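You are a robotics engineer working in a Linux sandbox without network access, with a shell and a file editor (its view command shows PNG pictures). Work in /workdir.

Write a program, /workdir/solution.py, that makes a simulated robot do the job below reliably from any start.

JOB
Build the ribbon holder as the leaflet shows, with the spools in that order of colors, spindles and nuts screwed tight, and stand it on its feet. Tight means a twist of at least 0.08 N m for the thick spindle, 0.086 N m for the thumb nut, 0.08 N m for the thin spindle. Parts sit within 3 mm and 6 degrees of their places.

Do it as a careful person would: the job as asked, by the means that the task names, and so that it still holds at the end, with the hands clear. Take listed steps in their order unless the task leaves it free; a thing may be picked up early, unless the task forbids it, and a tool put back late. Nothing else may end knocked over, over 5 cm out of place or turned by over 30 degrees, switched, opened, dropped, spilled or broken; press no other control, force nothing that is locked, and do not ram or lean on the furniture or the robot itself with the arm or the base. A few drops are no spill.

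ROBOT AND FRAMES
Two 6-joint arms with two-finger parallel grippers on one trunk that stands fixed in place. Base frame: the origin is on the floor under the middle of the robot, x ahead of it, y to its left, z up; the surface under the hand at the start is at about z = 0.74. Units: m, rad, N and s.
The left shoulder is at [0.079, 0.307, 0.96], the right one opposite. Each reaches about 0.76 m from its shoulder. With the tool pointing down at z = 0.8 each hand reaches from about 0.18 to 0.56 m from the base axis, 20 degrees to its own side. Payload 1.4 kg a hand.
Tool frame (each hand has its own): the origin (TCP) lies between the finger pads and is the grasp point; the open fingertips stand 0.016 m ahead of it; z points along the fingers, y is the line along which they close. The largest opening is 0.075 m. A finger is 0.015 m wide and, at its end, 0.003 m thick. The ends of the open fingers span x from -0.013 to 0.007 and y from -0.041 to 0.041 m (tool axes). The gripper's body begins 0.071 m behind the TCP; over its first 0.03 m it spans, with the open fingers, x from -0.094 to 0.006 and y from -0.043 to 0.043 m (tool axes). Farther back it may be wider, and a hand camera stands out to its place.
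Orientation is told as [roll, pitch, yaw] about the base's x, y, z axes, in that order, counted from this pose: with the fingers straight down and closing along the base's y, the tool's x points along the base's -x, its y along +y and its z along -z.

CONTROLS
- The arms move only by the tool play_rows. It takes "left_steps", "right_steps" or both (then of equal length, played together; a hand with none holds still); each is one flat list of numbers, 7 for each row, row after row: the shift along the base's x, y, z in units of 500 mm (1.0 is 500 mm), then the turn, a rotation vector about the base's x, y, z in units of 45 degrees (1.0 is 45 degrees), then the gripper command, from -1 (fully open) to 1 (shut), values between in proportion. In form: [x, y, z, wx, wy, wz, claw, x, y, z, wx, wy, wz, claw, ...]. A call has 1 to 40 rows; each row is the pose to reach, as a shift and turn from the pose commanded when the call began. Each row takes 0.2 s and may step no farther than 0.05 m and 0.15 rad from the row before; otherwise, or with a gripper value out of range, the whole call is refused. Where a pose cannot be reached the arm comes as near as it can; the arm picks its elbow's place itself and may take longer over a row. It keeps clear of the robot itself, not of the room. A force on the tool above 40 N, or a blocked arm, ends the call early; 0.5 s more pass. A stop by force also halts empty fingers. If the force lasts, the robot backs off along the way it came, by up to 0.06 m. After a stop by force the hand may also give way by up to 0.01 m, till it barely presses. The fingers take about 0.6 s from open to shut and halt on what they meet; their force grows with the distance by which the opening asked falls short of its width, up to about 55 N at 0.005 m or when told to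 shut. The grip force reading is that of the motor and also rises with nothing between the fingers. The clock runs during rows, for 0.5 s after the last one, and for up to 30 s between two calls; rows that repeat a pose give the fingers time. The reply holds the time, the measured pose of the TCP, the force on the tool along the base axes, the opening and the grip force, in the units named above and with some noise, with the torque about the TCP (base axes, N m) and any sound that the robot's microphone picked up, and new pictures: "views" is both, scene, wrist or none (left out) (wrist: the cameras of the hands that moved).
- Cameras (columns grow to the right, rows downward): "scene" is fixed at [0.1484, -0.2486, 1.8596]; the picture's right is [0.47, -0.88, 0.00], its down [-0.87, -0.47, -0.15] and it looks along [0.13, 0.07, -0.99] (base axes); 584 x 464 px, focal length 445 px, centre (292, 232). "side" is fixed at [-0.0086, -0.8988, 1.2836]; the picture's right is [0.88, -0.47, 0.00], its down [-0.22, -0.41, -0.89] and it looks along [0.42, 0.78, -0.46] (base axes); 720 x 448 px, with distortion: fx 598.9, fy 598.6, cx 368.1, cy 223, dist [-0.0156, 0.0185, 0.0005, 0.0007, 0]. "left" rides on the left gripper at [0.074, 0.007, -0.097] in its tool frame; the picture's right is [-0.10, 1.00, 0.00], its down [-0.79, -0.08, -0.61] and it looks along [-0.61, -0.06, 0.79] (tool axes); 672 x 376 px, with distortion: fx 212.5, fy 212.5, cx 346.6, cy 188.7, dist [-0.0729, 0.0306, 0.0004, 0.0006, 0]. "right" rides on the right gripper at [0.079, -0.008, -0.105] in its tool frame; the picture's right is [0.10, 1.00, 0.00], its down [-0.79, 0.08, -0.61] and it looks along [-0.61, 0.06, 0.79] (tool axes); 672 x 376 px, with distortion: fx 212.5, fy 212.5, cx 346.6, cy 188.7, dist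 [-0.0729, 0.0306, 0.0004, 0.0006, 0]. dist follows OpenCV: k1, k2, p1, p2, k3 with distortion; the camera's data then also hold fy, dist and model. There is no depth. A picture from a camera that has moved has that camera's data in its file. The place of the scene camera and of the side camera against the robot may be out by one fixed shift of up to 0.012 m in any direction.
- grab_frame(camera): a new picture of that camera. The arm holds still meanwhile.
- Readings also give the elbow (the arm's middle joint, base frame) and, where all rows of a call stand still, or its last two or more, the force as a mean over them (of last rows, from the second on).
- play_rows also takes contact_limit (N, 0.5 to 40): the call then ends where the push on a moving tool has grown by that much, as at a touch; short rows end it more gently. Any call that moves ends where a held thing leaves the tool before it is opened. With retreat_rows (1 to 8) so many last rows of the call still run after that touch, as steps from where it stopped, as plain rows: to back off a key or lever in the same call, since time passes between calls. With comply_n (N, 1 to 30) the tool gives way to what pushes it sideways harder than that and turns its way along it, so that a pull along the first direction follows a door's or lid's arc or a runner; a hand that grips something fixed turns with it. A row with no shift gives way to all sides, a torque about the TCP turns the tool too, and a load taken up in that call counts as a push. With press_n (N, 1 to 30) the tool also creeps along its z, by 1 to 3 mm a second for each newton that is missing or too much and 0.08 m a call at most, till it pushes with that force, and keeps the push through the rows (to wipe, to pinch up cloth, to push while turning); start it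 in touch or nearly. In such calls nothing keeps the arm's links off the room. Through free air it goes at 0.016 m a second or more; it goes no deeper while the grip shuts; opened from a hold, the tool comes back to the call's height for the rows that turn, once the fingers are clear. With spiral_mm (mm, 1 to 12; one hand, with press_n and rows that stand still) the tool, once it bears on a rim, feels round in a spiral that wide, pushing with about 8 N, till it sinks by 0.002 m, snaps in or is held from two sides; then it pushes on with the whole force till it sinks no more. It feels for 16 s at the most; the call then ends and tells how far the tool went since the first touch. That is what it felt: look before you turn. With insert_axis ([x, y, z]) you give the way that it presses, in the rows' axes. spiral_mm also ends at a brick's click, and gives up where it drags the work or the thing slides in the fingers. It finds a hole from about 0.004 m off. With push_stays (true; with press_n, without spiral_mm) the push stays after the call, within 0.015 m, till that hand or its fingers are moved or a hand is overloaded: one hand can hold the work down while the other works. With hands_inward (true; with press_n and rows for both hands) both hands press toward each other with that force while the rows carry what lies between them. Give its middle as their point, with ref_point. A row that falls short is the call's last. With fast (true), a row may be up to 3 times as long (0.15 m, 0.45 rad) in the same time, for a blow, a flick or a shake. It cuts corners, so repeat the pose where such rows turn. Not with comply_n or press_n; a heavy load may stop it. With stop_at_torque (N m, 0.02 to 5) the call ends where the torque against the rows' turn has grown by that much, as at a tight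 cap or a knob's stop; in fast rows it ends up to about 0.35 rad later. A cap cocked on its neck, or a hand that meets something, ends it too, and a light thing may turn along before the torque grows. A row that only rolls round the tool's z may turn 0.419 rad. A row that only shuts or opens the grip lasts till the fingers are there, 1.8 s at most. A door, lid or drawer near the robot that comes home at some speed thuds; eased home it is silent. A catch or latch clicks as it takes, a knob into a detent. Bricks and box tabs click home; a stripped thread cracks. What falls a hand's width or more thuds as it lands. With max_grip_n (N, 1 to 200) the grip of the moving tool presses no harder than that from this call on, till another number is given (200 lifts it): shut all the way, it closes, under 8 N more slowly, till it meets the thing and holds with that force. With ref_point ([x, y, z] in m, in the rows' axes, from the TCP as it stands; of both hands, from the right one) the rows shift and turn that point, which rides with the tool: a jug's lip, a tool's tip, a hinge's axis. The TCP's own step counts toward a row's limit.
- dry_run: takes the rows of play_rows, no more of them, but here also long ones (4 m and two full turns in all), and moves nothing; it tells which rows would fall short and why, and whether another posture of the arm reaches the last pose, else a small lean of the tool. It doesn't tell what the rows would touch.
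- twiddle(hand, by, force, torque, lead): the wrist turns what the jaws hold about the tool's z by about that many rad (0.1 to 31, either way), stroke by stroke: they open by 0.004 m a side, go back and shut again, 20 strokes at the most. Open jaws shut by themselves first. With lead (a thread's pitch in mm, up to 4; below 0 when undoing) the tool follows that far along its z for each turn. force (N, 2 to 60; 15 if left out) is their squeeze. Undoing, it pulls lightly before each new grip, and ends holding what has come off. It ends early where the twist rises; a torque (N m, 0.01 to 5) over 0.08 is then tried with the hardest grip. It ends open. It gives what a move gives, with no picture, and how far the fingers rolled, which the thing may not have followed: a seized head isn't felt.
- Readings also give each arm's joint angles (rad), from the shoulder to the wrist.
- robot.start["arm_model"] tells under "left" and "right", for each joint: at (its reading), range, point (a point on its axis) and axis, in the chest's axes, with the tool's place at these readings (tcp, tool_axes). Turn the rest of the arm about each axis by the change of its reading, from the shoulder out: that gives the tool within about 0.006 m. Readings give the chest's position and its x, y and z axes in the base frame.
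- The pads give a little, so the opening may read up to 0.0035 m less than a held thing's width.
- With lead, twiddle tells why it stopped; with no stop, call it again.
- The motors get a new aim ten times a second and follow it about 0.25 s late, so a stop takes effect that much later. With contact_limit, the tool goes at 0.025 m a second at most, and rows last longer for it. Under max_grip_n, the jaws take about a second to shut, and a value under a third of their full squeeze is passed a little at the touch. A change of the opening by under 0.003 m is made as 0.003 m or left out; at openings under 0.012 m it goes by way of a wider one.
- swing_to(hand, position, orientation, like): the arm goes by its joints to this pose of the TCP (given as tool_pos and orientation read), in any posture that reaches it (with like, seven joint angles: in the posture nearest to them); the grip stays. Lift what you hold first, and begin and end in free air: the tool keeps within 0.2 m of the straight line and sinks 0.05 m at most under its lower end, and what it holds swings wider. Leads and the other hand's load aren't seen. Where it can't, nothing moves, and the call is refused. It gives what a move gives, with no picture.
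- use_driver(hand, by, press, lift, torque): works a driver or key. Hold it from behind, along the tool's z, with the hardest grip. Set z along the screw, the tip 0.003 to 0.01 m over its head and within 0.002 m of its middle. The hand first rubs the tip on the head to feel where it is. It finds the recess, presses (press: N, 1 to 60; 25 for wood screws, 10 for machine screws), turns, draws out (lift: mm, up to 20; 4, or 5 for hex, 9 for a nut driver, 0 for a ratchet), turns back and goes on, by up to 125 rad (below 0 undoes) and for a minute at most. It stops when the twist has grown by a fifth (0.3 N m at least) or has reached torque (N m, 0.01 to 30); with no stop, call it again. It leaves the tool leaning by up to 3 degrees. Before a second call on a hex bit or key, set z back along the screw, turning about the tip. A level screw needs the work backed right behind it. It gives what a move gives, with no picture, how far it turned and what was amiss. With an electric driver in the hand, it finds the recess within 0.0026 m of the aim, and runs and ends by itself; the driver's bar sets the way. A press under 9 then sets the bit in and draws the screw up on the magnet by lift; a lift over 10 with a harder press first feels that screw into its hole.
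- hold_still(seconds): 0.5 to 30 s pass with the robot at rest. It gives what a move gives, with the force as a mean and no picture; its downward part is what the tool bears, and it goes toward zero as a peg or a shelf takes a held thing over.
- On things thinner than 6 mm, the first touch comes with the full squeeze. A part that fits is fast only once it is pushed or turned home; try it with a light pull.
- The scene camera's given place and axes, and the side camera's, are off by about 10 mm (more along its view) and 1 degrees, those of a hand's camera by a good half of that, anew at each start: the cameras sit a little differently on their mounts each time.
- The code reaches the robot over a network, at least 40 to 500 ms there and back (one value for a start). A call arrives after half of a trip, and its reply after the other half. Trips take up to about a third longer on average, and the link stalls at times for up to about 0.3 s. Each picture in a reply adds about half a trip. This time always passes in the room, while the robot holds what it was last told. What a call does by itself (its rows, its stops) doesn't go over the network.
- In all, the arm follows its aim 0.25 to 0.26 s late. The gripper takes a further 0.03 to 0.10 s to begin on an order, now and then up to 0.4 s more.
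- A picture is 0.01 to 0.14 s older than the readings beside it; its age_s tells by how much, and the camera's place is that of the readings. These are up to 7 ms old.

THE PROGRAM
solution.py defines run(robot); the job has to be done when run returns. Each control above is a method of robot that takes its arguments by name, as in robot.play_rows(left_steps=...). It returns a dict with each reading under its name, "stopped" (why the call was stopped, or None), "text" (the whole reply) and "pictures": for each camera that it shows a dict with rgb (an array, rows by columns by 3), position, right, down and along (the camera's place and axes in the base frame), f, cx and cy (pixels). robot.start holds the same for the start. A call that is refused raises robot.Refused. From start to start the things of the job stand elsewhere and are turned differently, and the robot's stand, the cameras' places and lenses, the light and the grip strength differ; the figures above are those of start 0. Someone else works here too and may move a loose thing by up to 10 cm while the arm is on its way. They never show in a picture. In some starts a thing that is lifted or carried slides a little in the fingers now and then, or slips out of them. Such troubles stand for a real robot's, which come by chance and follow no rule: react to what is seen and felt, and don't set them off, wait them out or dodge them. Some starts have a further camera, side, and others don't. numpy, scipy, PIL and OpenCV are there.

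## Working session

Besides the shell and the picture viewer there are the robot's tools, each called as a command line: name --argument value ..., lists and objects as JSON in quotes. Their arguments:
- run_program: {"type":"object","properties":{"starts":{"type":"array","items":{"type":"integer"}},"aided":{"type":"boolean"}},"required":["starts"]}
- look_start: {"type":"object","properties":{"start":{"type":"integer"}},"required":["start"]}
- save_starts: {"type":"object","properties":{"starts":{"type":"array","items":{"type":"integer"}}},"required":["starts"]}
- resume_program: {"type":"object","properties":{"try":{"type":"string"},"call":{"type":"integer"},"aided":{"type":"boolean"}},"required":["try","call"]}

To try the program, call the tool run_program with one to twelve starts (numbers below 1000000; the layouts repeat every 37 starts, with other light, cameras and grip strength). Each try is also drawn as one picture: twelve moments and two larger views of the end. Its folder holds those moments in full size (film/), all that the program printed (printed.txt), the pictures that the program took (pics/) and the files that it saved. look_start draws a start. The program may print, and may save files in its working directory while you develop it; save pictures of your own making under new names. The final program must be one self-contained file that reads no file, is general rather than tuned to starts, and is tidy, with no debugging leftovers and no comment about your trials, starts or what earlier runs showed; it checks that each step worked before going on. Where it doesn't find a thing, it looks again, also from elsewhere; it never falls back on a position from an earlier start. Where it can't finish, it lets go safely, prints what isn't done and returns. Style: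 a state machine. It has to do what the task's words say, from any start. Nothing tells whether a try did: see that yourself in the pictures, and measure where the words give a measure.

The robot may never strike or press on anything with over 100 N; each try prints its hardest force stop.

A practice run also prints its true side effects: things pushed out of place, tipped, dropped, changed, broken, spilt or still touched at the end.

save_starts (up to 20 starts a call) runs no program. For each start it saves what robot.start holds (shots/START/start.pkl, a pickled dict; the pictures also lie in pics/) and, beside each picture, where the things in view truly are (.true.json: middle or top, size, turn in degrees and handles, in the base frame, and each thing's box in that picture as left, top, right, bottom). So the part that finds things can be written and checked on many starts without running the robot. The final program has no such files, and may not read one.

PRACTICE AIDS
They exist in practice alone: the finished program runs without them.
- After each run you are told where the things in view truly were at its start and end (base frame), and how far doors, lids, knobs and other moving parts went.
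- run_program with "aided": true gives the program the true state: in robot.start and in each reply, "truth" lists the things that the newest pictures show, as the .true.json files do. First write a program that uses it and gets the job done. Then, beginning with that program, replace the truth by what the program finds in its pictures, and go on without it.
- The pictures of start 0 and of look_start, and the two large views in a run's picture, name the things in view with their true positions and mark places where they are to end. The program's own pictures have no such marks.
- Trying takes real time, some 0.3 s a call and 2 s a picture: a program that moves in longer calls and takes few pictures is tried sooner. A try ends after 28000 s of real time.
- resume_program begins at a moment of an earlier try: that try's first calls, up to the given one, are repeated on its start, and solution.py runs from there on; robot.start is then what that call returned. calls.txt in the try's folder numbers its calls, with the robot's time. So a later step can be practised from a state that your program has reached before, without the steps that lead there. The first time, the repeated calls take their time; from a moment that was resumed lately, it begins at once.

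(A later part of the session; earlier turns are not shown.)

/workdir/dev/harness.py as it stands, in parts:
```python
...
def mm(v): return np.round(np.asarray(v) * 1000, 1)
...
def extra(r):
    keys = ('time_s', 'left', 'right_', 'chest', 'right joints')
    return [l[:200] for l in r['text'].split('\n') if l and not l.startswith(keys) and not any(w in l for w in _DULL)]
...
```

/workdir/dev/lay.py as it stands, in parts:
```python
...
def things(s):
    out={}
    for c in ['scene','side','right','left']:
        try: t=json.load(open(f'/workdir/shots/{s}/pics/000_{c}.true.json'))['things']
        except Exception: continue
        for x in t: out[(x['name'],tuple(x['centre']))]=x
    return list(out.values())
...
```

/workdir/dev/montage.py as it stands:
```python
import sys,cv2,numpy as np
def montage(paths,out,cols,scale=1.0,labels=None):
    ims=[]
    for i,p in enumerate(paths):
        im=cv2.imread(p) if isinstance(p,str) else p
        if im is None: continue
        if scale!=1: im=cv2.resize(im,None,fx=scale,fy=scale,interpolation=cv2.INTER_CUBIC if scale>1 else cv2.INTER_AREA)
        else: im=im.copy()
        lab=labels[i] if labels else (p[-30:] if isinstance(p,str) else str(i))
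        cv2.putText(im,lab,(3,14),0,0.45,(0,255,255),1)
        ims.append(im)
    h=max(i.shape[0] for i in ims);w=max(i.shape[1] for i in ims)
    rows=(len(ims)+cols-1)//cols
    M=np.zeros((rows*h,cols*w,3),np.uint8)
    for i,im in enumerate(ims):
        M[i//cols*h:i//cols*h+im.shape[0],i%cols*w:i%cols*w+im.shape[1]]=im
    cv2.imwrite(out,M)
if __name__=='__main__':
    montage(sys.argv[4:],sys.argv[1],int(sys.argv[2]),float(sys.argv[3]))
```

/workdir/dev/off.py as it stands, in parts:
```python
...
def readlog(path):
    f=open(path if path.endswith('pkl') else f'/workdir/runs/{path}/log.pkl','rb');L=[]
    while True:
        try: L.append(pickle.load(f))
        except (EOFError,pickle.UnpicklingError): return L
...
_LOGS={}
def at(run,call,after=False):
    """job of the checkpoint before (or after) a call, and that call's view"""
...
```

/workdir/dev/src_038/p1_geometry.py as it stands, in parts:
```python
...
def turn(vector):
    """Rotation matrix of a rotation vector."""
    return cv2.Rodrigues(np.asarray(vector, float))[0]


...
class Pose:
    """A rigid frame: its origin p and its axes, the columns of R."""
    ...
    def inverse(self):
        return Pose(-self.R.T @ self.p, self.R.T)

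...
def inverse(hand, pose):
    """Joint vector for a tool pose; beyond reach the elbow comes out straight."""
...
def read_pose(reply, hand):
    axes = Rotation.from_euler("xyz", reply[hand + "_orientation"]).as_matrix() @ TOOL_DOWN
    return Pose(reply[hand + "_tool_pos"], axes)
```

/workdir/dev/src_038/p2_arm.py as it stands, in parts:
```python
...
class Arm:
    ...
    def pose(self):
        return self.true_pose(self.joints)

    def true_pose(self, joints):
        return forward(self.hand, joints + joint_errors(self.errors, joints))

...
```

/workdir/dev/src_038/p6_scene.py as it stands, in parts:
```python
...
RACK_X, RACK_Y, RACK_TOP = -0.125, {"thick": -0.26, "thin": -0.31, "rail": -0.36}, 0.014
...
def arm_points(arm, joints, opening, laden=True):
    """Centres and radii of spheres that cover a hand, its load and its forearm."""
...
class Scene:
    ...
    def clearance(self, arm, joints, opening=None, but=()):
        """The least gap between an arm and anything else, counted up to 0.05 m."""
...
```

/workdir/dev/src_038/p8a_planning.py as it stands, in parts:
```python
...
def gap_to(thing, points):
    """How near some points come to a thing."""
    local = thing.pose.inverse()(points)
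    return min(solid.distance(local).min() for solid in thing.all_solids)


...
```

```bash
cd /workdir/dev; cat show.py; grep -n "TROUBLE" ../runs/038_start21/notes.txt | head -3; python3 show.py 038_start21 215 330 | cut -c1-210 | head -70
```

```text
import sys,re
# compact view of notes: show.py run [from [to]] [-a]
a=[x for x in sys.argv[1:] if x!='-a'];lo=int(a[1]) if len(a)>1 else 0;hi=int(a[2]) if len(a)>2 else 1e9;n=0;st=''
for l in open(f'/workdir/runs/{a[0]}/notes.txt'):
    m=re.search(r'^\W*\[(\d+)\]|=== call (\d+)',l)
    if m: n=int(m[1] or m[2])
    if '===' in l: st=l.split('NEXT')[1].split()[0]
    if not lo<=n<=hi or "['taken']" in l: continue
    if st=='tighten' and '-a' not in sys.argv and '===' not in l and 'stroke True' not in l and '!!!' not in l and 'False [' not in l[:40].replace('stroke',''): continue
    l=re.sub(r'\s+',' ',l).replace('[ ','[').replace('threaded panel','H').replace(' cpu','c')
    print(l[:190])
95:!!! [238] TROUBLE start_thread ['thin'] the thin is not to be seen in the fingers
98:!!! [241] TROUBLE start_thread ['thin'] the thin is not to be seen in the fingers
101:!!! [244] TROUBLE start_thread ['thin'] the thin is not to be seen in the fingers
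 [217] let go t 655.9 [384.3 -146.8 884.2] yaw -41.1 tilt [-0.1 0.4] roll -104.7 aim-p [1.9 1.4 -1.7] open 30.4 F [-0.1 0.2 0. ] Mz -0.01 
 [218] led to [363.3 -108.2 761. ] yaw 18.9 tilt [-0. -0.] guess [360.7 -109.8 761. ] yaw 18.9 tilt [0. 0.] 
 [221] locate r H True [360.8 -110.3 760.9] yaw 18.8 tilt [0.2 0.4] 0.90/229 TRUE [352 -122 755] y-74.0 t0 
=== call 221 time 664.1c 53 NEXT take_part ['thin'] 
 [224] locate r thin True [336.2 -300. 763. ] yaw -0.1 tilt [0.5 -13. ] 0.33/122 0.74/101 TRUE [300 -305 820] y-92.0 t22 
 [227] locate r thin False [336.2 -300. 763. ] yaw -0.1 tilt [0.5 -13. ] 0.48/122 0.55/121 TRUE [300 -305 820] y-92.0 t22 
 [230] locate r thin True [336.3 -299.8 763. ] yaw -0.2 tilt [3.7 -8.8] 0.22/121 0.67/122 TRUE [300 -305 820] y-92.0 t22 
 [233] locate r thin True [334.3 -300.1 763. ] yaw -0.3 tilt [3.4 -12.1] 0.47/118 0.63/123 TRUE [300 -305 820] y-92.0 t22 
 [235] grip r thin t 696.0 [312.8 -309.2 859.4] yaw -74.8 tilt [3.6 -11.8] roll -96.4 aim-p [0.7 0.1 0.7] open 11.0 F [-1.4 0. 0.1] Mz -0.01 
=== call 236 time 698.2c 55 NEXT start_thread ['thin'] 
!!! [238] TROUBLE start_thread ['thin'] the thin is not to be seen in the fingers 
=== call 238 time 704.7c 55 NEXT recover ['thin'] 
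=== call 239 time 707.1c 55 NEXT start_thread ['thin'] 
!!! [241] TROUBLE start_thread ['thin'] the thin is not to be seen in the fingers 
=== call 241 time 711.4c 55 NEXT recover ['thin'] 
=== call 242 time 714.0c 55 NEXT start_thread ['thin'] 
!!! [244] TROUBLE start_thread ['thin'] the thin is not to be seen in the fingers 
=== call 244 time 718.5c 55 NEXT recover ['thin'] 
=== call 245 time 721.0c 55 NEXT start_thread ['thin'] 
!!! [247] TROUBLE start_thread ['thin'] the thin is not to be seen in the fingers 
=== call 247 time 725.5c 55 NEXT recover ['thin'] 
=== call 248 time 728.0c 55 NEXT start_thread ['thin'] 
!!! [250] TROUBLE start_thread ['thin'] the thin is not to be seen in the fingers 
=== call 250 time 732.3c 55 NEXT recover ['thin'] 
=== call 251 time 734.8c 55 NEXT start_thread ['thin'] 
 [253] gauge thin [-10.2 2.3 99.2] axis [0.0934 -0.0246 -0.9953] 0.30/74 0.46/65 0.85/67 
 [253] locate r H True [360.8 -109.2 761.2] yaw 18.7 tilt [0.2 0. ] 0.92/84 TRUE [352 -122 755] y-74.0 t0 
 [255] gauge thin [-10.4 1.6 100. ] axis [0.081 -0.0273 -0.9963] 0.88/68 0.90/68 
 [255] locate r H True [360.6 -109.8 761.7] yaw 18.7 tilt [0.1 -0.2] 0.94/112 TRUE [352 -122 755] y-74.0 t0 
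 [256] settled [-0.7 -0.5 -1.4] [-0.2 0.1 0.1] 
 [258] SAYS ['stops so far: 1, the hardest at 40 N', 'stopped in row 11 (right hand): the force on the tool passed its limit at 40 N (the readings are from after the stop); the commanded pos
!!! [258] TROUBLE start_thread ['thin'] the right arm was stopped: stopped in row 11 (right hand): the force on the tool passed its limit at 40 N (the readings are from after the stop); the 
=== call 258 time 754.2c 56 NEXT recover ['thin'] 
=== call 258 time 754.2c 56 NEXT check_part ['thin'] 
 [259] SAYS ['stops so far: 1, the hardest at 40 N'] 
 [260] SAYS ['stops so far: 1, the hardest at 40 N'] 
 [261] SAYS ['stops so far: 1, the hardest at 40 N'] 
 [261] locate r H True [361. -110.6 761. ] yaw 18.6 tilt [0.2 0.4] 0.88/230 TRUE [352 -122 755] y-73.0 t0 
 [262] SAYS ['stops so far: 1, the hardest at 40 N'] 
 [263] SAYS ['stops so far: 1, the hardest at 40 N'] 
 [263] locate r H True [359.9 -110.5 760.4] yaw 18.5 tilt [-0. 0.7] 0.06/88 0.89/257 TRUE [352 -122 755] y-73.0 t0 
 [264] SAYS ['stops so far: 1, the hardest at 40 N'] 
 [265] SAYS ['stops so far: 1, the hardest at 40 N'] 
 [265] locate r H True [359. -110.4 761.1] yaw 18.8 tilt [0. 0.2] 0.09/88 0.88/257 TRUE [352 -122 755] y-73.0 t0 
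 [267] SAYS ['stops so far: 1, the hardest at 40 N'] 
 [268] SAYS ['stops so far: 1, the hardest at 40 N'] 
 [269] SAYS ['stops so far: 1, the hardest at 40 N'] 
 [270] SAYS ['stops so far: 1, the hardest at 40 N'] 
 [270] locate l H True [359.3 -109.5 761.6] yaw 19.0 tilt [-0. 0.9] 0.17/123 0.86/240 TRUE [352 -122 755] y-73.0 t0 
 [271] SAYS ['stops so far: 1, the hardest at 40 N'] 
 [272] SAYS ['stops so far: 1, the hardest at 40 N'] 
 [272] locate l H True [357.9 -110.8 762.4] yaw 18.6 tilt [-0.3 0.9] 0.28/123 0.89/235 TRUE [352 -122 755] y-73.0 t0 
 [272] height thin None 0.07/88 
!!! [272] TROUBLE check_part ['thin'] the thin is not at its place 
=== call 272 time 794.0c 57 NEXT place_holder ['thin'] 
=== call 272 time 794.0c 57 NEXT take_part ['thin'] 
 [273] SAYS ['stops so far: 1, the hardest at 40 N'] 
 [274] SAYS ['stops so far: 1, the hardest at 40 N'] 
 [275] SAYS ['stops so far: 1, the hardest at 40 N'] 
 [276] SAYS ['stops so far: 1, the hardest at 40 N'] 
 [276] locate r thin False [332.2 -300.2 762.6] yaw 105.2 tilt [3.6 -11.8] 0.19/124 0.24/114 TRUE [192 -265 747] y60.0 t94 
 [277] SAYS ['stops so far: 1, the hardest at 40 N'] 
 [278] SAYS ['stops so far: 1, the hardest at 40 N'] 
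 [279] SAYS ['stops so far: 1, the hardest at 40 N'] 
 [279] locate r thin False [332.2 -300.2 762.6] yaw 105.2 tilt [3.6 -11.8] 0.21/123 0.20/30 TRUE [192 -265 747] y60.0 t94 
 [280] SAYS ['stops so far: 1, the hardest at 40 N'] 
 [281] SAYS ['stops so far: 1, the hardest at 40 N'] 
 [281] locate r thin False [332.2 -300.2 762.6] yaw 105.2 tilt [3.6 -11.8] 0.29/123 0.30/123 TRUE [192 -265 747] y60.0 t94 
 [282] SAYS ['stops so far: 1, the hardest at 40 N'] 
 [283] SAYS ['stops so far: 1, the hardest at 40 N'] 
```

```bash
cd /workdir/dev; python3 show.py 038_start28 100 300 | cut -c1-210 | head -60
```

```text
 [102] SAYS ['heard: thud'] 
calibrated miss 0.43 11 [[0.008, -0.007, 0.013, -0.033, -0.007, -0.008], [0.01, -0.004, 0.004, -0.043, 0.002, -0.001]] 
calibrated miss 0.41 11 [[0.007, -0.006, 0.013, -0.033, -0.007, -0.008], [0.01, -0.004, 0.005, -0.043, 0.002, -0.001]] 
=== call 112 time 391.0c 99 NEXT place_holder ['thick'] 
 [114] locate r H True [458.1 -109.3 760. ] yaw 0.2 tilt [0.2 0.1] 0.74/658 0.62/11017 0.95/99 TRUE [449 -113 755] y-90.0 t0 
 [117] locate r orange True [336.5 -49.3 769. ] yaw 0.0 tilt [0. 0.] TRUE [328 -52 759] y19.0 t0 
 [119] grip r orange t 430.9 [335.2 -46.8 771.9] yaw 120.0 tilt [0. -0.1] roll 96.0 aim-p [-0.1 0.1 -0.6] open 48.2 F [-1.4 0. -0.3] Mz -0.01 
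 [123] let go t 438.5 [319.2 56.5 775.5] yaw 120.0 tilt [0.1 0. ] roll 108.6 aim-p [0.5 1.3 -2.6] open 68.2 F [-1.2 -0.9 0.2] Mz 0.02 
 [127] locate r red True [364. -135.2 782. ] yaw 0.0 tilt [0. 0.] TRUE [355 -138 765] y78.0 t0 
 [129] grip r red t 454.2 [359.7 -133.1 781.1] yaw 150.0 tilt [-0. 0.3] roll 53.2 aim-p [0.7 -0.3 -0.6] open 54.0 F [-0.6 -0.4 -0.2] Mz -0.01 
 [133] let go t 462.0 [332.4 -272.6 783. ] yaw 165.2 tilt [0.1 0.2] roll 17.7 aim-p [1.3 -0.7 -0.9] open 74.0 F [0.1 0.3 0. ] Mz -0.01 
 [136] locate r H True [457.4 -108.5 760.3] yaw 0.3 tilt [0.2 -0. ] 1.00/64 1.00/64 0.93/100 TRUE [449 -113 755] y-90.0 t0 
 [144] dragged H [352.4 -108.5 761. ] yaw 0.3 tilt [-0. -0.] guess [354.2 -102.8 760.3] yaw 0.3 tilt [0.2 -0. ] 
 [147] locate r H True [364.8 -107.3 760.9] yaw -6.9 tilt [-0.1 0.3] 0.19/104 0.97/108 TRUE [356 -110 755] y-97.0 t0 
=== call 147 time 493.6c 105 NEXT gather ['thick'] 
 [150] locate r blue True [615.3 0.2 766.1] yaw 0.0 tilt [0. 0.] TRUE [614 -3 759] y-124.0 t0 
 [153] grip r blue t 511.4 [606.4 -4. 765.6] yaw -149.9 tilt [25.6 -44.5] roll -1.2 aim-p [0.7 -0.1 1. ] open 47.7 F [-0.5 -0.5 -0.6] Mz 0.02 
 [157] let go t 522.6 [493.8 -147.1 779.9] yaw -74.1 tilt [50.1 13.3] roll -104.0 aim-p [-3.8 -0.9 -10.5] open 67.7 F [-2.8 -0.4 -0.2] Mz -0.01 
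=== call 158 time 524.8c 107 NEXT take_part ['thick'] 
 [161] locate r thick False [349.1 -369.5 763.1] yaw 0.4 tilt [0. 1.] 1.00/64 0.20/114 0.49/121 TRUE [118 -244 11] y-72.0 t90 
 [164] locate r thick False [349.1 -369.5 763.1] yaw 0.4 tilt [0. 1.] 0.27/130 0.54/46 TRUE [118 -244 11] y-72.0 t90 
 [166] locate r thick False [349.1 -369.5 763.1] yaw 0.4 tilt [0. 1.] 0.16/61 0.22/81 TRUE [118 -244 11] y-72.0 t90 
 [168] locate r thick False [349.1 -369.5 763.1] yaw 0.4 tilt [0. 1.] 0.30/132 0.31/121 TRUE [118 -244 11] y-72.0 t90 
 [170] locate r thick False [349.1 -369.5 763.1] yaw 0.4 tilt [0. 1.] 0.32/134 0.50/86 TRUE [118 -244 11] y-72.0 t90 
 [172] locate r thick False [349.1 -369.5 763.1] yaw 0.4 tilt [0. 1.] 0.00/0 0.00/0 TRUE [118 -244 11] y-72.0 t90 
 [174] locate r thick False [349.1 -369.5 763.1] yaw 0.4 tilt [0. 1.] 0.25/132 0.33/132 TRUE [118 -244 11] y-72.0 t90 
 [176] locate r thick False [349.1 -369.5 763.1] yaw 0.4 tilt [0. 1.] 0.00/0 0.00/0 TRUE [118 -244 11] y-72.0 t90 
 [178] locate r thick False [349.1 -369.5 763.1] yaw 0.4 tilt [0. 1.] 0.00/0 0.00/0 TRUE [118 -244 11] y-72.0 t90 
 [181] locate l thick False [349.1 -369.5 763.1] yaw 0.4 tilt [0. 1.] 0.00/0 0.00/0 TRUE [118 -244 11] y-72.0 t90 
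 [183] locate l thick True [353.4 -357.8 763. ] yaw -0.0 tilt [-0. 0.1] 0.65/66 0.64/67 TRUE [118 -244 11] y-72.0 t90 
 [187] locate r thick False [353.4 -357.8 763. ] yaw -0.0 tilt [-0. 0.1] 0.18/131 0.56/123 TRUE [118 -244 11] y-72.0 t90 
 [190] locate r thick False [353.4 -357.8 763. ] yaw -0.0 tilt [-0. 0.1] 0.39/129 0.57/46 TRUE [118 -244 11] y-72.0 t90 
 [192] locate r thick False [353.4 -357.8 763. ] yaw -0.0 tilt [-0. 0.1] 0.00/45 0.39/100 TRUE [118 -244 11] y-72.0 t90 
 [194] locate r thick False [353.4 -357.8 763. ] yaw -0.0 tilt [-0. 0.1] 0.33/132 0.27/118 TRUE [118 -244 11] y-72.0 t90 
 [196] locate r thick False [353.4 -357.8 763. ] yaw -0.0 tilt [-0. 0.1] 0.34/134 0.52/101 TRUE [118 -244 11] y-72.0 t90 
 [198] locate r thick False [353.4 -357.8 763. ] yaw -0.0 tilt [-0. 0.1] 0.00/0 0.00/11 TRUE [118 -244 11] y-72.0 t90 
 [200] locate r thick False [353.4 -357.8 763. ] yaw -0.0 tilt [-0. 0.1] 0.20/132 0.35/132 TRUE [118 -244 11] y-72.0 t90 
 [202] locate r thick False [353.4 -357.8 763. ] yaw -0.0 tilt [-0. 0.1] 0.00/0 0.00/0 TRUE [118 -244 11] y-72.0 t90 
 [204] locate r thick False [353.4 -357.8 763. ] yaw -0.0 tilt [-0. 0.1] 0.00/0 0.00/0 TRUE [118 -244 11] y-72.0 t90 
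 [207] locate l thick False [353.4 -357.8 763. ] yaw -0.0 tilt [-0. 0.1] 0.00/0 0.00/0 TRUE [118 -244 11] y-72.0 t90 
 [209] locate l thick True [354.4 -356.5 763. ] yaw -0.0 tilt [-0. 0.2] 0.73/66 0.66/70 TRUE [118 -244 11] y-72.0 t90 
 [213] locate r thick False [354.4 -356.5 763. ] yaw -0.0 tilt [-0. 0.2] 0.25/130 0.50/123 TRUE [118 -244 11] y-72.0 t90 
 [216] locate r thick False [354.4 -356.5 763. ] yaw -0.0 tilt [-0. 0.2] 0.44/128 0.51/112 TRUE [118 -244 11] y-72.0 t90 
 [218] locate r thick False [354.4 -356.5 763. ] yaw -0.0 tilt [-0. 0.2] 0.00/46 0.35/105 TRUE [118 -244 11] y-72.0 t90 
 [220] locate r thick False [354.4 -356.5 763. ] yaw -0.0 tilt [-0. 0.2] 0.32/131 0.26/99 TRUE [118 -244 11] y-72.0 t90 
 [222] locate r thick False [354.4 -356.5 763. ] yaw -0.0 tilt [-0. 0.2] 0.34/134 0.56/103 TRUE [118 -244 11] y-72.0 t90 
 [224] locate r thick False [354.4 -356.5 763. ] yaw -0.0 tilt [-0. 0.2] 0.00/0 0.46/13 TRUE [118 -244 11] y-72.0 t90 
 [226] locate r thick False [354.4 -356.5 763. ] yaw -0.0 tilt [-0. 0.2] 0.26/132 0.33/132 TRUE [118 -244 11] y-72.0 t90 
 [228] locate r thick False [354.4 -356.5 763. ] yaw -0.0 tilt [-0. 0.2] 0.00/0 0.00/0 TRUE [118 -244 11] y-72.0 t90 
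 [230] locate r thick False [354.4 -356.5 763. ] yaw -0.0 tilt [-0. 0.2] 0.00/0 0.00/0 TRUE [118 -244 11] y-72.0 t90 
 [233] locate l thick False [354.4 -356.5 763. ] yaw -0.0 tilt [-0. 0.2] 0.00/0 0.00/0 TRUE [118 -244 11] y-72.0 t90 
 [235] locate l thick True [354.4 -356.2 763. ] yaw -0.0 tilt [-0. 0.1] 0.76/66 0.77/69 TRUE [118 -244 11] y-72.0 t90 
 [239] locate r thick True [342.8 -354.7 763. ] yaw 0.3 tilt [-3.3 -11.7] 0.19/130 0.60/123 TRUE [118 -244 11] y-72.0 t90 
 [242] locate r thick False [342.8 -354.7 763. ] yaw 0.3 tilt [-3.3 -11.7] 0.27/131 0.31/118 TRUE [118 -244 11] y-72.0 t90 
 [245] locate r thick True [343.1 -354.4 763. ] yaw -0.2 tilt [-1.2 -11.6] 0.43/129 0.63/123 TRUE [118 -244 11] y-72.0 t90 
!!! [245] TROUBLE take_part ['thick'] the thick is not where it seemed to be 
=== call 245 time 758.1c 119 NEXT recover ['thick'] 
=== call 245 time 758.1c 119 NEXT place_holder ['thick'] 
=== call 245 time 758.1c 119 NEXT gather ['thick'] 
=== call 245 time 758.1c 120 NEXT take_part ['thick'] 
```

```bash
cd /workdir/dev; cat > t.py <<'EOF'
from off import *
for run,name in (('038_start21','thin'),('038_start28','thick')):
    L=readlog(run);last=None
    for i,(n,k,r) in enumerate(L[:240]):
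        for t in r.get('truth') or []:
            if t['name'].startswith(name):
                c=(t['centre'],t.get('tilt'))
                if last is None or np.abs(np.array(c[0])-last[0]).max()>0.0015: print(run,i,'(prev seen',last and last[2],')',c)
                last=(c[0],c[1],i)
    _LOGS.clear()
EOF
python3 t.py; python3 show.py 038_start21 70 222 | cut -c1-200; python3 show.py 038_start28 0 112 | cut -c1-200
```

```text
038_start21 0 (prev seen None ) ([0.323, -0.311, 0.822], 0)
038_start21 85 (prev seen 84 ) ([0.314, -0.31, 0.822], 8)
038_start21 188 (prev seen 187 ) ([0.3, -0.306, 0.82], 21)
038_start21 235 (prev seen 234 ) ([0.303, -0.303, 0.821], 19)
038_start21 236 (prev seen 235 ) ([0.3, -0.303, 0.85], 20)
038_start21 237 (prev seen 236 ) ([0.261, -0.1, 0.844], 11)
038_start21 238 (prev seen 237 ) ([0.265, -0.099, 0.844], 12)
038_start21 239 (prev seen 238 ) ([0.266, -0.097, 0.873], 12)
=== call 72 time 242.3c 39 NEXT place_holder ['thick'] 
 [74] locate r H True [438.3 14.1 760.6] yaw 1.8 tilt [0.2 -0. ] 0.78/598 0.62/7898 0.96/102 TRUE [434 -2 755] y-90.0 t0 
 [77] locate r nut 1 True [413.2 -115.9 763.6] yaw 0.0 tilt [0. 0.] 0.97/59 TRUE [404 -130 757] y117.0 t0 
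 [79] grip r nut 1 t 276.8 [412.4 -113.3 770.2] yaw 104.9 tilt [0. 0.] roll 98.9 aim-p [0.1 0.3 -0.7] open 26.3 F [0.9 0.2 -0.1] Mz -0.05 
 [83] let go t 286.7 [398.8 -269.2 774.2] yaw 90.3 tilt [0.1 0.3] roll 89.7 aim-p [2.7 -1.4 -1.6] open 46.3 F [-1.9 0.1 0.9] Mz -0.03 
 [87] locate r H True [438.5 13.6 760.5] yaw 1.8 tilt [0.2 0.1] 0.98/102 TRUE [434 -2 755] y-90.0 t0 
 [95] dragged H [363.5 -121.4 761. ] yaw 1.8 tilt [-0. -0.] guess [368.6 -121.4 760.5] yaw 1.8 tilt [0.2 0.1] 
 [98] locate r H True [369.4 -104.2 760.9] yaw 12.4 tilt [-0.1 -0.1] 0.13/103 0.87/98 TRUE [360 -116 755] y-80.0 t0 
=== call 98 time 323.7c 44 NEXT gather ['thick'] 
 [102] locate l blue True [236.6 345.9 767.8] yaw -0.1 tilt [0.7 -14.7] TRUE [250 337 756] y106.0 t16 
 [104] grip l blue t 342.5 [238. 343.1 776.3] yaw 155.5 tilt [21.3 23.2] roll 15.5 aim-p [0.2 0.4 -0.9] open 48.2 F [0.2 -0.1 0.1] Mz 0.01 
 [108] let go t 353.8 [298.2 162.2 779. ] yaw -119.7 tilt [-37.1 21.5] roll -55.2 aim-p [0.5 -0.1 -1.1] open 68.2 F [-1.4 0.2 -0.5] Mz -0.02 
 [113] locate r nut 2 True [588.4 26.1 763.6] yaw 0.0 tilt [-0. 0.] 1.00/64 0.88/60 TRUE [588 8 757] y103.0 t0 
 [116] grip r nut 2 t 380.5 [582.9 19.8 769.3] yaw -135.0 tilt [30.5 -30.3] roll -9.3 aim-p [-0.3 0.3 0.1] open 26.6 F [-1.5 -0.7 1.3] Mz 0.03 
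 [120] let go t 390.8 [482.3 -99. 782.1] yaw -120.2 tilt [37.7 -21.7] roll -30.0 aim-p [-1.2 1.4 -10.3] open 45.6 F [0. -0.6 0.1] Mz 0.01 
=== call 121 time 393.2c 48 NEXT take_part ['thick'] 
 [124] locate r thick True [336.6 -250.1 763. ] yaw 0.0 tilt [0.1 0.3] 0.92/131 TRUE [323 -261 822] y-90.0 t0 
 [126] grip r thick t 406.9 [334.3 -252.8 863.1] yaw -119.9 tilt [0.1 0.8] roll -41.9 aim-p [0.9 -0.1 -0.1] open 20.6 F [1.7 -0.1 0.3] Mz -0.03 
=== call 127 time 409.1c 49 NEXT start_thread ['thick'] 
 [129] gauge thick [-3.7 -0.8 99.2] axis [0.0048 0.0041 -1. ] 0.79/101 0.79/101 
 [129] locate r H True [369.2 -103.4 761. ] yaw 12.5 tilt [0.2 0. ] 0.94/145 TRUE [360 -116 755] y-80.0 t0 
 [131] settled [-1. -0.1 -0.7] [-0.1 0.2 0.1] 
 [133] peck [-3. -4.] sunk -0.8 landed [-5.3 -5.5] drift [-1.1 -0.8] 
 [135] peck [0. 0.] sunk 1.3 landed [-0.2 -1.4] drift [-1.3 -1.5] 
 [137] peck [0. 0.] sunk 1.3 landed [1. 0.3] drift [-0.7 -1.3] 
 [138] stroke False t 449.5 [388.1 -136.4 868.7] yaw 94.3 tilt [1.1 0.9] roll 107.2 aim-p [-2.1 -1.6 -14.8] open 20.6 F [0. 0.1 5.5] Mz 0.06 
=== call 138 time 449.5c 49 NEXT try_thread ['thick'] 
 [140] lift 7.9 1.00/85 
 [141] locate r H True [371.7 -102.8 762. ] yaw 9.5 tilt [-0.3 0.2] 0.99/85 TRUE [363 -115 756] y-83.0 t2 
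=== call 141 time 456.8c 51 NEXT tighten ['thick'] 
 [194] stroke True t 609.5 [408.6 -128.5 865. ] yaw -163.9 tilt [-0.4 -0.9] roll 11.6 aim-p [0. 0. 0.] open 20.5 F [-0.5 -0.3 -0.2] Mz -0.06 
 [200] stroke True t 618.9 [418.8 -130.7 859.4] yaw -38.0 tilt [-0.7 -0.9] roll -108.1 aim-p [0. 0. 0.] open 20.6 F [1.4 0.2 0.5] Mz -0.12 
=== call 203 time 624.5c 52 NEXT check_part ['thick'] 
 [206] locate r H True [392.6 -91.6 761.3] yaw 18.9 tilt [0.6 -0.5] 0.95/133 TRUE [386 -106 755] y-73.0 t0 
 [206] height thick -1.4 0.85/94 
=== call 206 time 631.4c 53 NEXT place_holder ['thin'] 
 [208] locate r H True [393.3 -93.2 761. ] yaw 18.9 tilt [0.2 0.3] 0.86/229 TRUE [386 -106 755] y-73.0 t0 
 [212] grip r H t 645.4 [416.6 -130.9 884.3] yaw -41.0 tilt [0.1 0.4] roll -105.4 aim-p [0.1 0.1 -0.4] open 4.4 F [-1.7 -0.1 0.2] Mz 0.0 
 [217] let go t 655.9 [384.3 -146.8 884.2] yaw -41.1 tilt [-0.1 0.4] roll -104.7 aim-p [1.9 1.4 -1.7] open 30.4 F [-0.1 0.2 0. ] Mz -0.01 
 [218] led to [363.3 -108.2 761. ] yaw 18.9 tilt [-0. -0.] guess [360.7 -109.8 761. ] yaw 18.9 tilt [0. 0.] 
 [221] locate r H True [360.8 -110.3 760.9] yaw 18.8 tilt [0.2 0.4] 0.90/229 TRUE [352 -122 755] y-74.0 t0 
=== call 221 time 664.1c 53 NEXT take_part ['thin'] 
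calibrated miss 0.22 8 [[0.011, -0.03, 0.004, -0.027, -0.002, 0.001], [0.012, -0.017, -0.012, -0.036, -0.002, -0.004]] 
calibrated miss 0.22 11 [[0.011, -0.029, 0.004, -0.027, -0.003, 0.001], [0.014, -0.015, -0.013, -0.035, -0.0, -0.003]] 
=== call 34 time 97.2c 14 NEXT look_closer ['thick'] 
calibrated miss 0.39 11 [[0.008, -0.007, 0.005, -0.033, -0.007, -0.004], [0.01, -0.004, -0.002, -0.043, 0.001, -0.002]] 
calibrated miss 0.38 11 [[0.008, -0.008, 0.008, -0.033, -0.007, -0.004], [0.01, -0.004, 0.003, -0.044, 0.001, -0.003]] 
!!! [72] TROUBLE look_closer ['thick'] not to be seen: nut 2 
=== call 72 time 218.7c 64 NEXT recover ['thick'] 
=== call 73 time 250.6c 64 NEXT look_closer ['thick'] 
 [102] SAYS ['heard: thud'] 
calibrated miss 0.43 11 [[0.008, -0.007, 0.013, -0.033, -0.007, -0.008], [0.01, -0.004, 0.004, -0.043, 0.002, -0.001]] 
calibrated miss 0.41 11 [[0.007, -0.006, 0.013, -0.033, -0.007, -0.008], [0.01, -0.004, 0.005, -0.043, 0.002, -0.001]] 
=== call 112 time 391.0c 99 NEXT place_holder ['thick'] Traceback (most recent call last):
  File "/workdir/dev/t.py", line 10, in <module>
    _LOGS.clear()
    ^^^^^
NameError: name '_LOGS' is not defined
```

```bash
cd /workdir/dev; cat > t.py <<'EOF'
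from off import *
run='038_start28';L=readlog(run);last=None
for i,(n,k,r) in enumerate(L[:113]):
    for t in r.get('truth') or []:
        if t['name'].startswith('thick') or t['name'].startswith('thin'):
            if i>88: print(i,t['name'],t['centre'],t.get('tilt'))
job,_=at(run,93);a=job.right;sc=job.scene
print({n:mm(t.pose.p) for n,t in job.things.items() if n in RACK_Y})
prev=None
for i in range(91,106):
    n,k,r=L[i]
    if 'right_steps' in k and n=='play_rows':
        S=np.reshape(k['right_steps'],(-1,7));b=read_pose([x[2] for x in L[:i] if 'right_tool_pos' in x[2]][-1],'right')
        J=[inverse('right',Pose(b.p+s[:3]*0.5,turn(s[3:6]*np.pi/4)@b.R)) for s in S]
        g=[min(gap_to(job.things[n],arm_points(a,j,0.075)[0]) for n in RACK_Y) for j in J]
        c=[sc.clearance(a,j,0.075,[job.left]) for j in J]
        print(i,len(S),'min clear %.3f'%min(c),'rod %.3f'%min(g),'at',mm(a.true_pose(J[int(np.argmin(c))]).p),'end',mm(a.true_pose(J[-1]).p),J[-1],extra(r))
        if min(c)<0.03 and len(S)!=12: print('   ',np.round(c,3))
EOF
python3 t.py
```

```text
89 thick spindle [0.338, -0.372, 0.822] 0
89 thin spindle [0.338, -0.422, 0.822] 0
90 thick spindle [0.338, -0.372, 0.822] 0
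90 thin spindle [0.338, -0.422, 0.822] 0
91 thick spindle [0.338, -0.372, 0.822] 0
91 thin spindle [0.338, -0.422, 0.822] 0
92 thick spindle [0.338, -0.372, 0.822] 0
92 thin spindle [0.338, -0.422, 0.822] 0
93 thick spindle [0.338, -0.372, 0.822] 0
93 thin spindle [0.338, -0.422, 0.822] 0
94 thick spindle [0.338, -0.372, 0.822] 0
94 thin spindle [0.338, -0.422, 0.822] 0
95 thick spindle [0.338, -0.372, 0.822] 0
95 thin spindle [0.338, -0.422, 0.822] 0
96 thick spindle [0.338, -0.372, 0.822] 0
96 thin spindle [0.338, -0.422, 0.822] 0
97 thick spindle [0.338, -0.372, 0.822] 0
97 thin spindle [0.338, -0.422, 0.822] 0
98 thick spindle [0.338, -0.372, 0.822] 0
98 thin spindle [0.338, -0.422, 0.822] 0
99 thick spindle [0.338, -0.372, 0.822] 0
99 thin spindle [0.338, -0.422, 0.822] 0
100 thick spindle [0.338, -0.372, 0.822] 0
100 thin spindle [0.338, -0.422, 0.822] 0
101 thick spindle [0.318, -0.385, 0.821] 22
101 thin spindle [0.328, -0.425, 0.822] 10
102 thick spindle [0.118, -0.244, 0.011] 90
102 thin spindle [0.328, -0.425, 0.822] 10
103 thick spindle [0.118, -0.244, 0.011] 90
103 thin spindle [0.328, -0.425, 0.822] 10
104 thick spindle [0.118, -0.244, 0.011] 90
104 thin spindle [0.328, -0.425, 0.822] 10
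105 thick spindle [0.118, -0.244, 0.011] 90
105 thin spindle [0.328, -0.425, 0.822] 10
106 thick spindle [0.118, -0.244, 0.011] 90
106 thin spindle [0.328, -0.425, 0.822] 10
107 thick spindle [0.118, -0.244, 0.011] 90
107 thin spindle [0.328, -0.425, 0.822] 10
108 thick spindle [0.118, -0.244, 0.011] 90
108 thin spindle [0.328, -0.425, 0.822] 10
109 thick spindle [0.118, -0.244, 0.011] 90
109 thin spindle [0.328, -0.425, 0.822] 10
110 thick spindle [0.118, -0.244, 0.011] 90
110 thin spindle [0.328, -0.425, 0.822] 10
111 thick spindle [0.118, -0.244, 0.011] 90
111 thin spindle [0.328, -0.425, 0.822] 10
112 thick spindle [0.118, -0.244, 0.011] 90
112 thin spindle [0.328, -0.425, 0.822] 10
{'thick': array([307.4, -45.6, 758.4]), 'thin': array([307.9, -95.6, 758.3]), 'rail': array([ 308.4, -145.6,  758.3])}
93 22 min clear 0.040 rod 0.040 at [405.9 -16.5 920. ] end [373.2  33.9 902.8] [ 1.0216  0.6007  1.4508  0.9839  0.3403 -1.5626] []
94 12 min clear 0.037 rod 0.040 at [363.7  32.5 889.6] end [367.1  31.2 905.8] [ 1.0229  0.5817  1.4591  1.0004  0.3176 -1.5356] []
95 7 min clear 0.034 rod 0.034 at [357.4 -19.3 940.4] end [294.7 -99.  954.3] [ 0.6561  0.1813  1.7127  1.3214 -0.3343 -1.4531] []
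96 12 min clear 0.041 rod 0.041 at [304.6 -98.5 948.4] end [304.5 -99.  956.8] [ 0.6614  0.1985  1.6796  1.3252 -0.2894 -1.4554] []
97 10 min clear 0.046 rod 0.059 at [426.1  60.  823.5] end [426.1  60.  823.5] [ 0.8195  1.0734  0.7989  1.1913 -0.0732 -1.0811] []
98 12 min clear 0.039 rod 0.080 at [411.  54. 803.] end [420.2  57.6 825.2] [ 0.8208  1.0492  0.8375  1.1884 -0.086  -1.0863] []
99 6 min clear 0.036 rod 0.107 at [435.4 106.2 826.7] end [447.7 201.2 864.6] [ 0.8734  1.0639  0.8009  0.5852 -0.2094 -0.3758] []
100 12 min clear 0.049 rod 0.137 at [441.1 193.2 839.4] end [447.8 193.3 861.5] [ 0.8718  1.0653  0.7938  0.6237 -0.1898 -0.3945] []
101 21 min clear 0.030 rod 0.087 at [ 478.3 -151.3  871.7] end [ 350.7 -318.8  876.2] [-0.3873  0.4113  1.8882  1.0607 -0.4132  0.6101] []
    [0.05  0.05  0.05  0.05  0.05  0.05  0.05  0.043 0.033 0.032 0.031 0.03  0.03  0.035 0.047 0.05  0.05  0.05  0.05  0.05  0.05 ]
102 12 min clear 0.050 rod 0.149 at [ 352.9 -320.4  878.5] end [ 353.  -319.5  872.9] [-0.3754  0.4117  1.8883  1.0422 -0.3917  0.6082] ['heard: thud']
103 16 min clear 0.026 rod 0.031 at [378.1 -32.1 873.4] end [300.6  91.9 848.1] [ 0.828   0.8916  1.1295  1.1159 -0.3324  0.784 ] []
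    [0.05  0.05  0.05  0.05  0.05  0.05  0.05  0.048 0.037 0.029 0.027 0.026 0.027 0.029 0.036 0.05 ]
104 12 min clear 0.050 rod 0.055 at [298.8  92.5 868.6] end [295.6  92.4 857.3] [ 0.8298  0.8704  1.1391  1.1253 -0.3569  0.7743] []
105 8 min clear 0.039 rod 0.064 at [486.8  73.7 838.5] end [546.3  54.6 851.7] [0.6698 1.043  0.8324 0.7917 0.4017 1.0689] []
```

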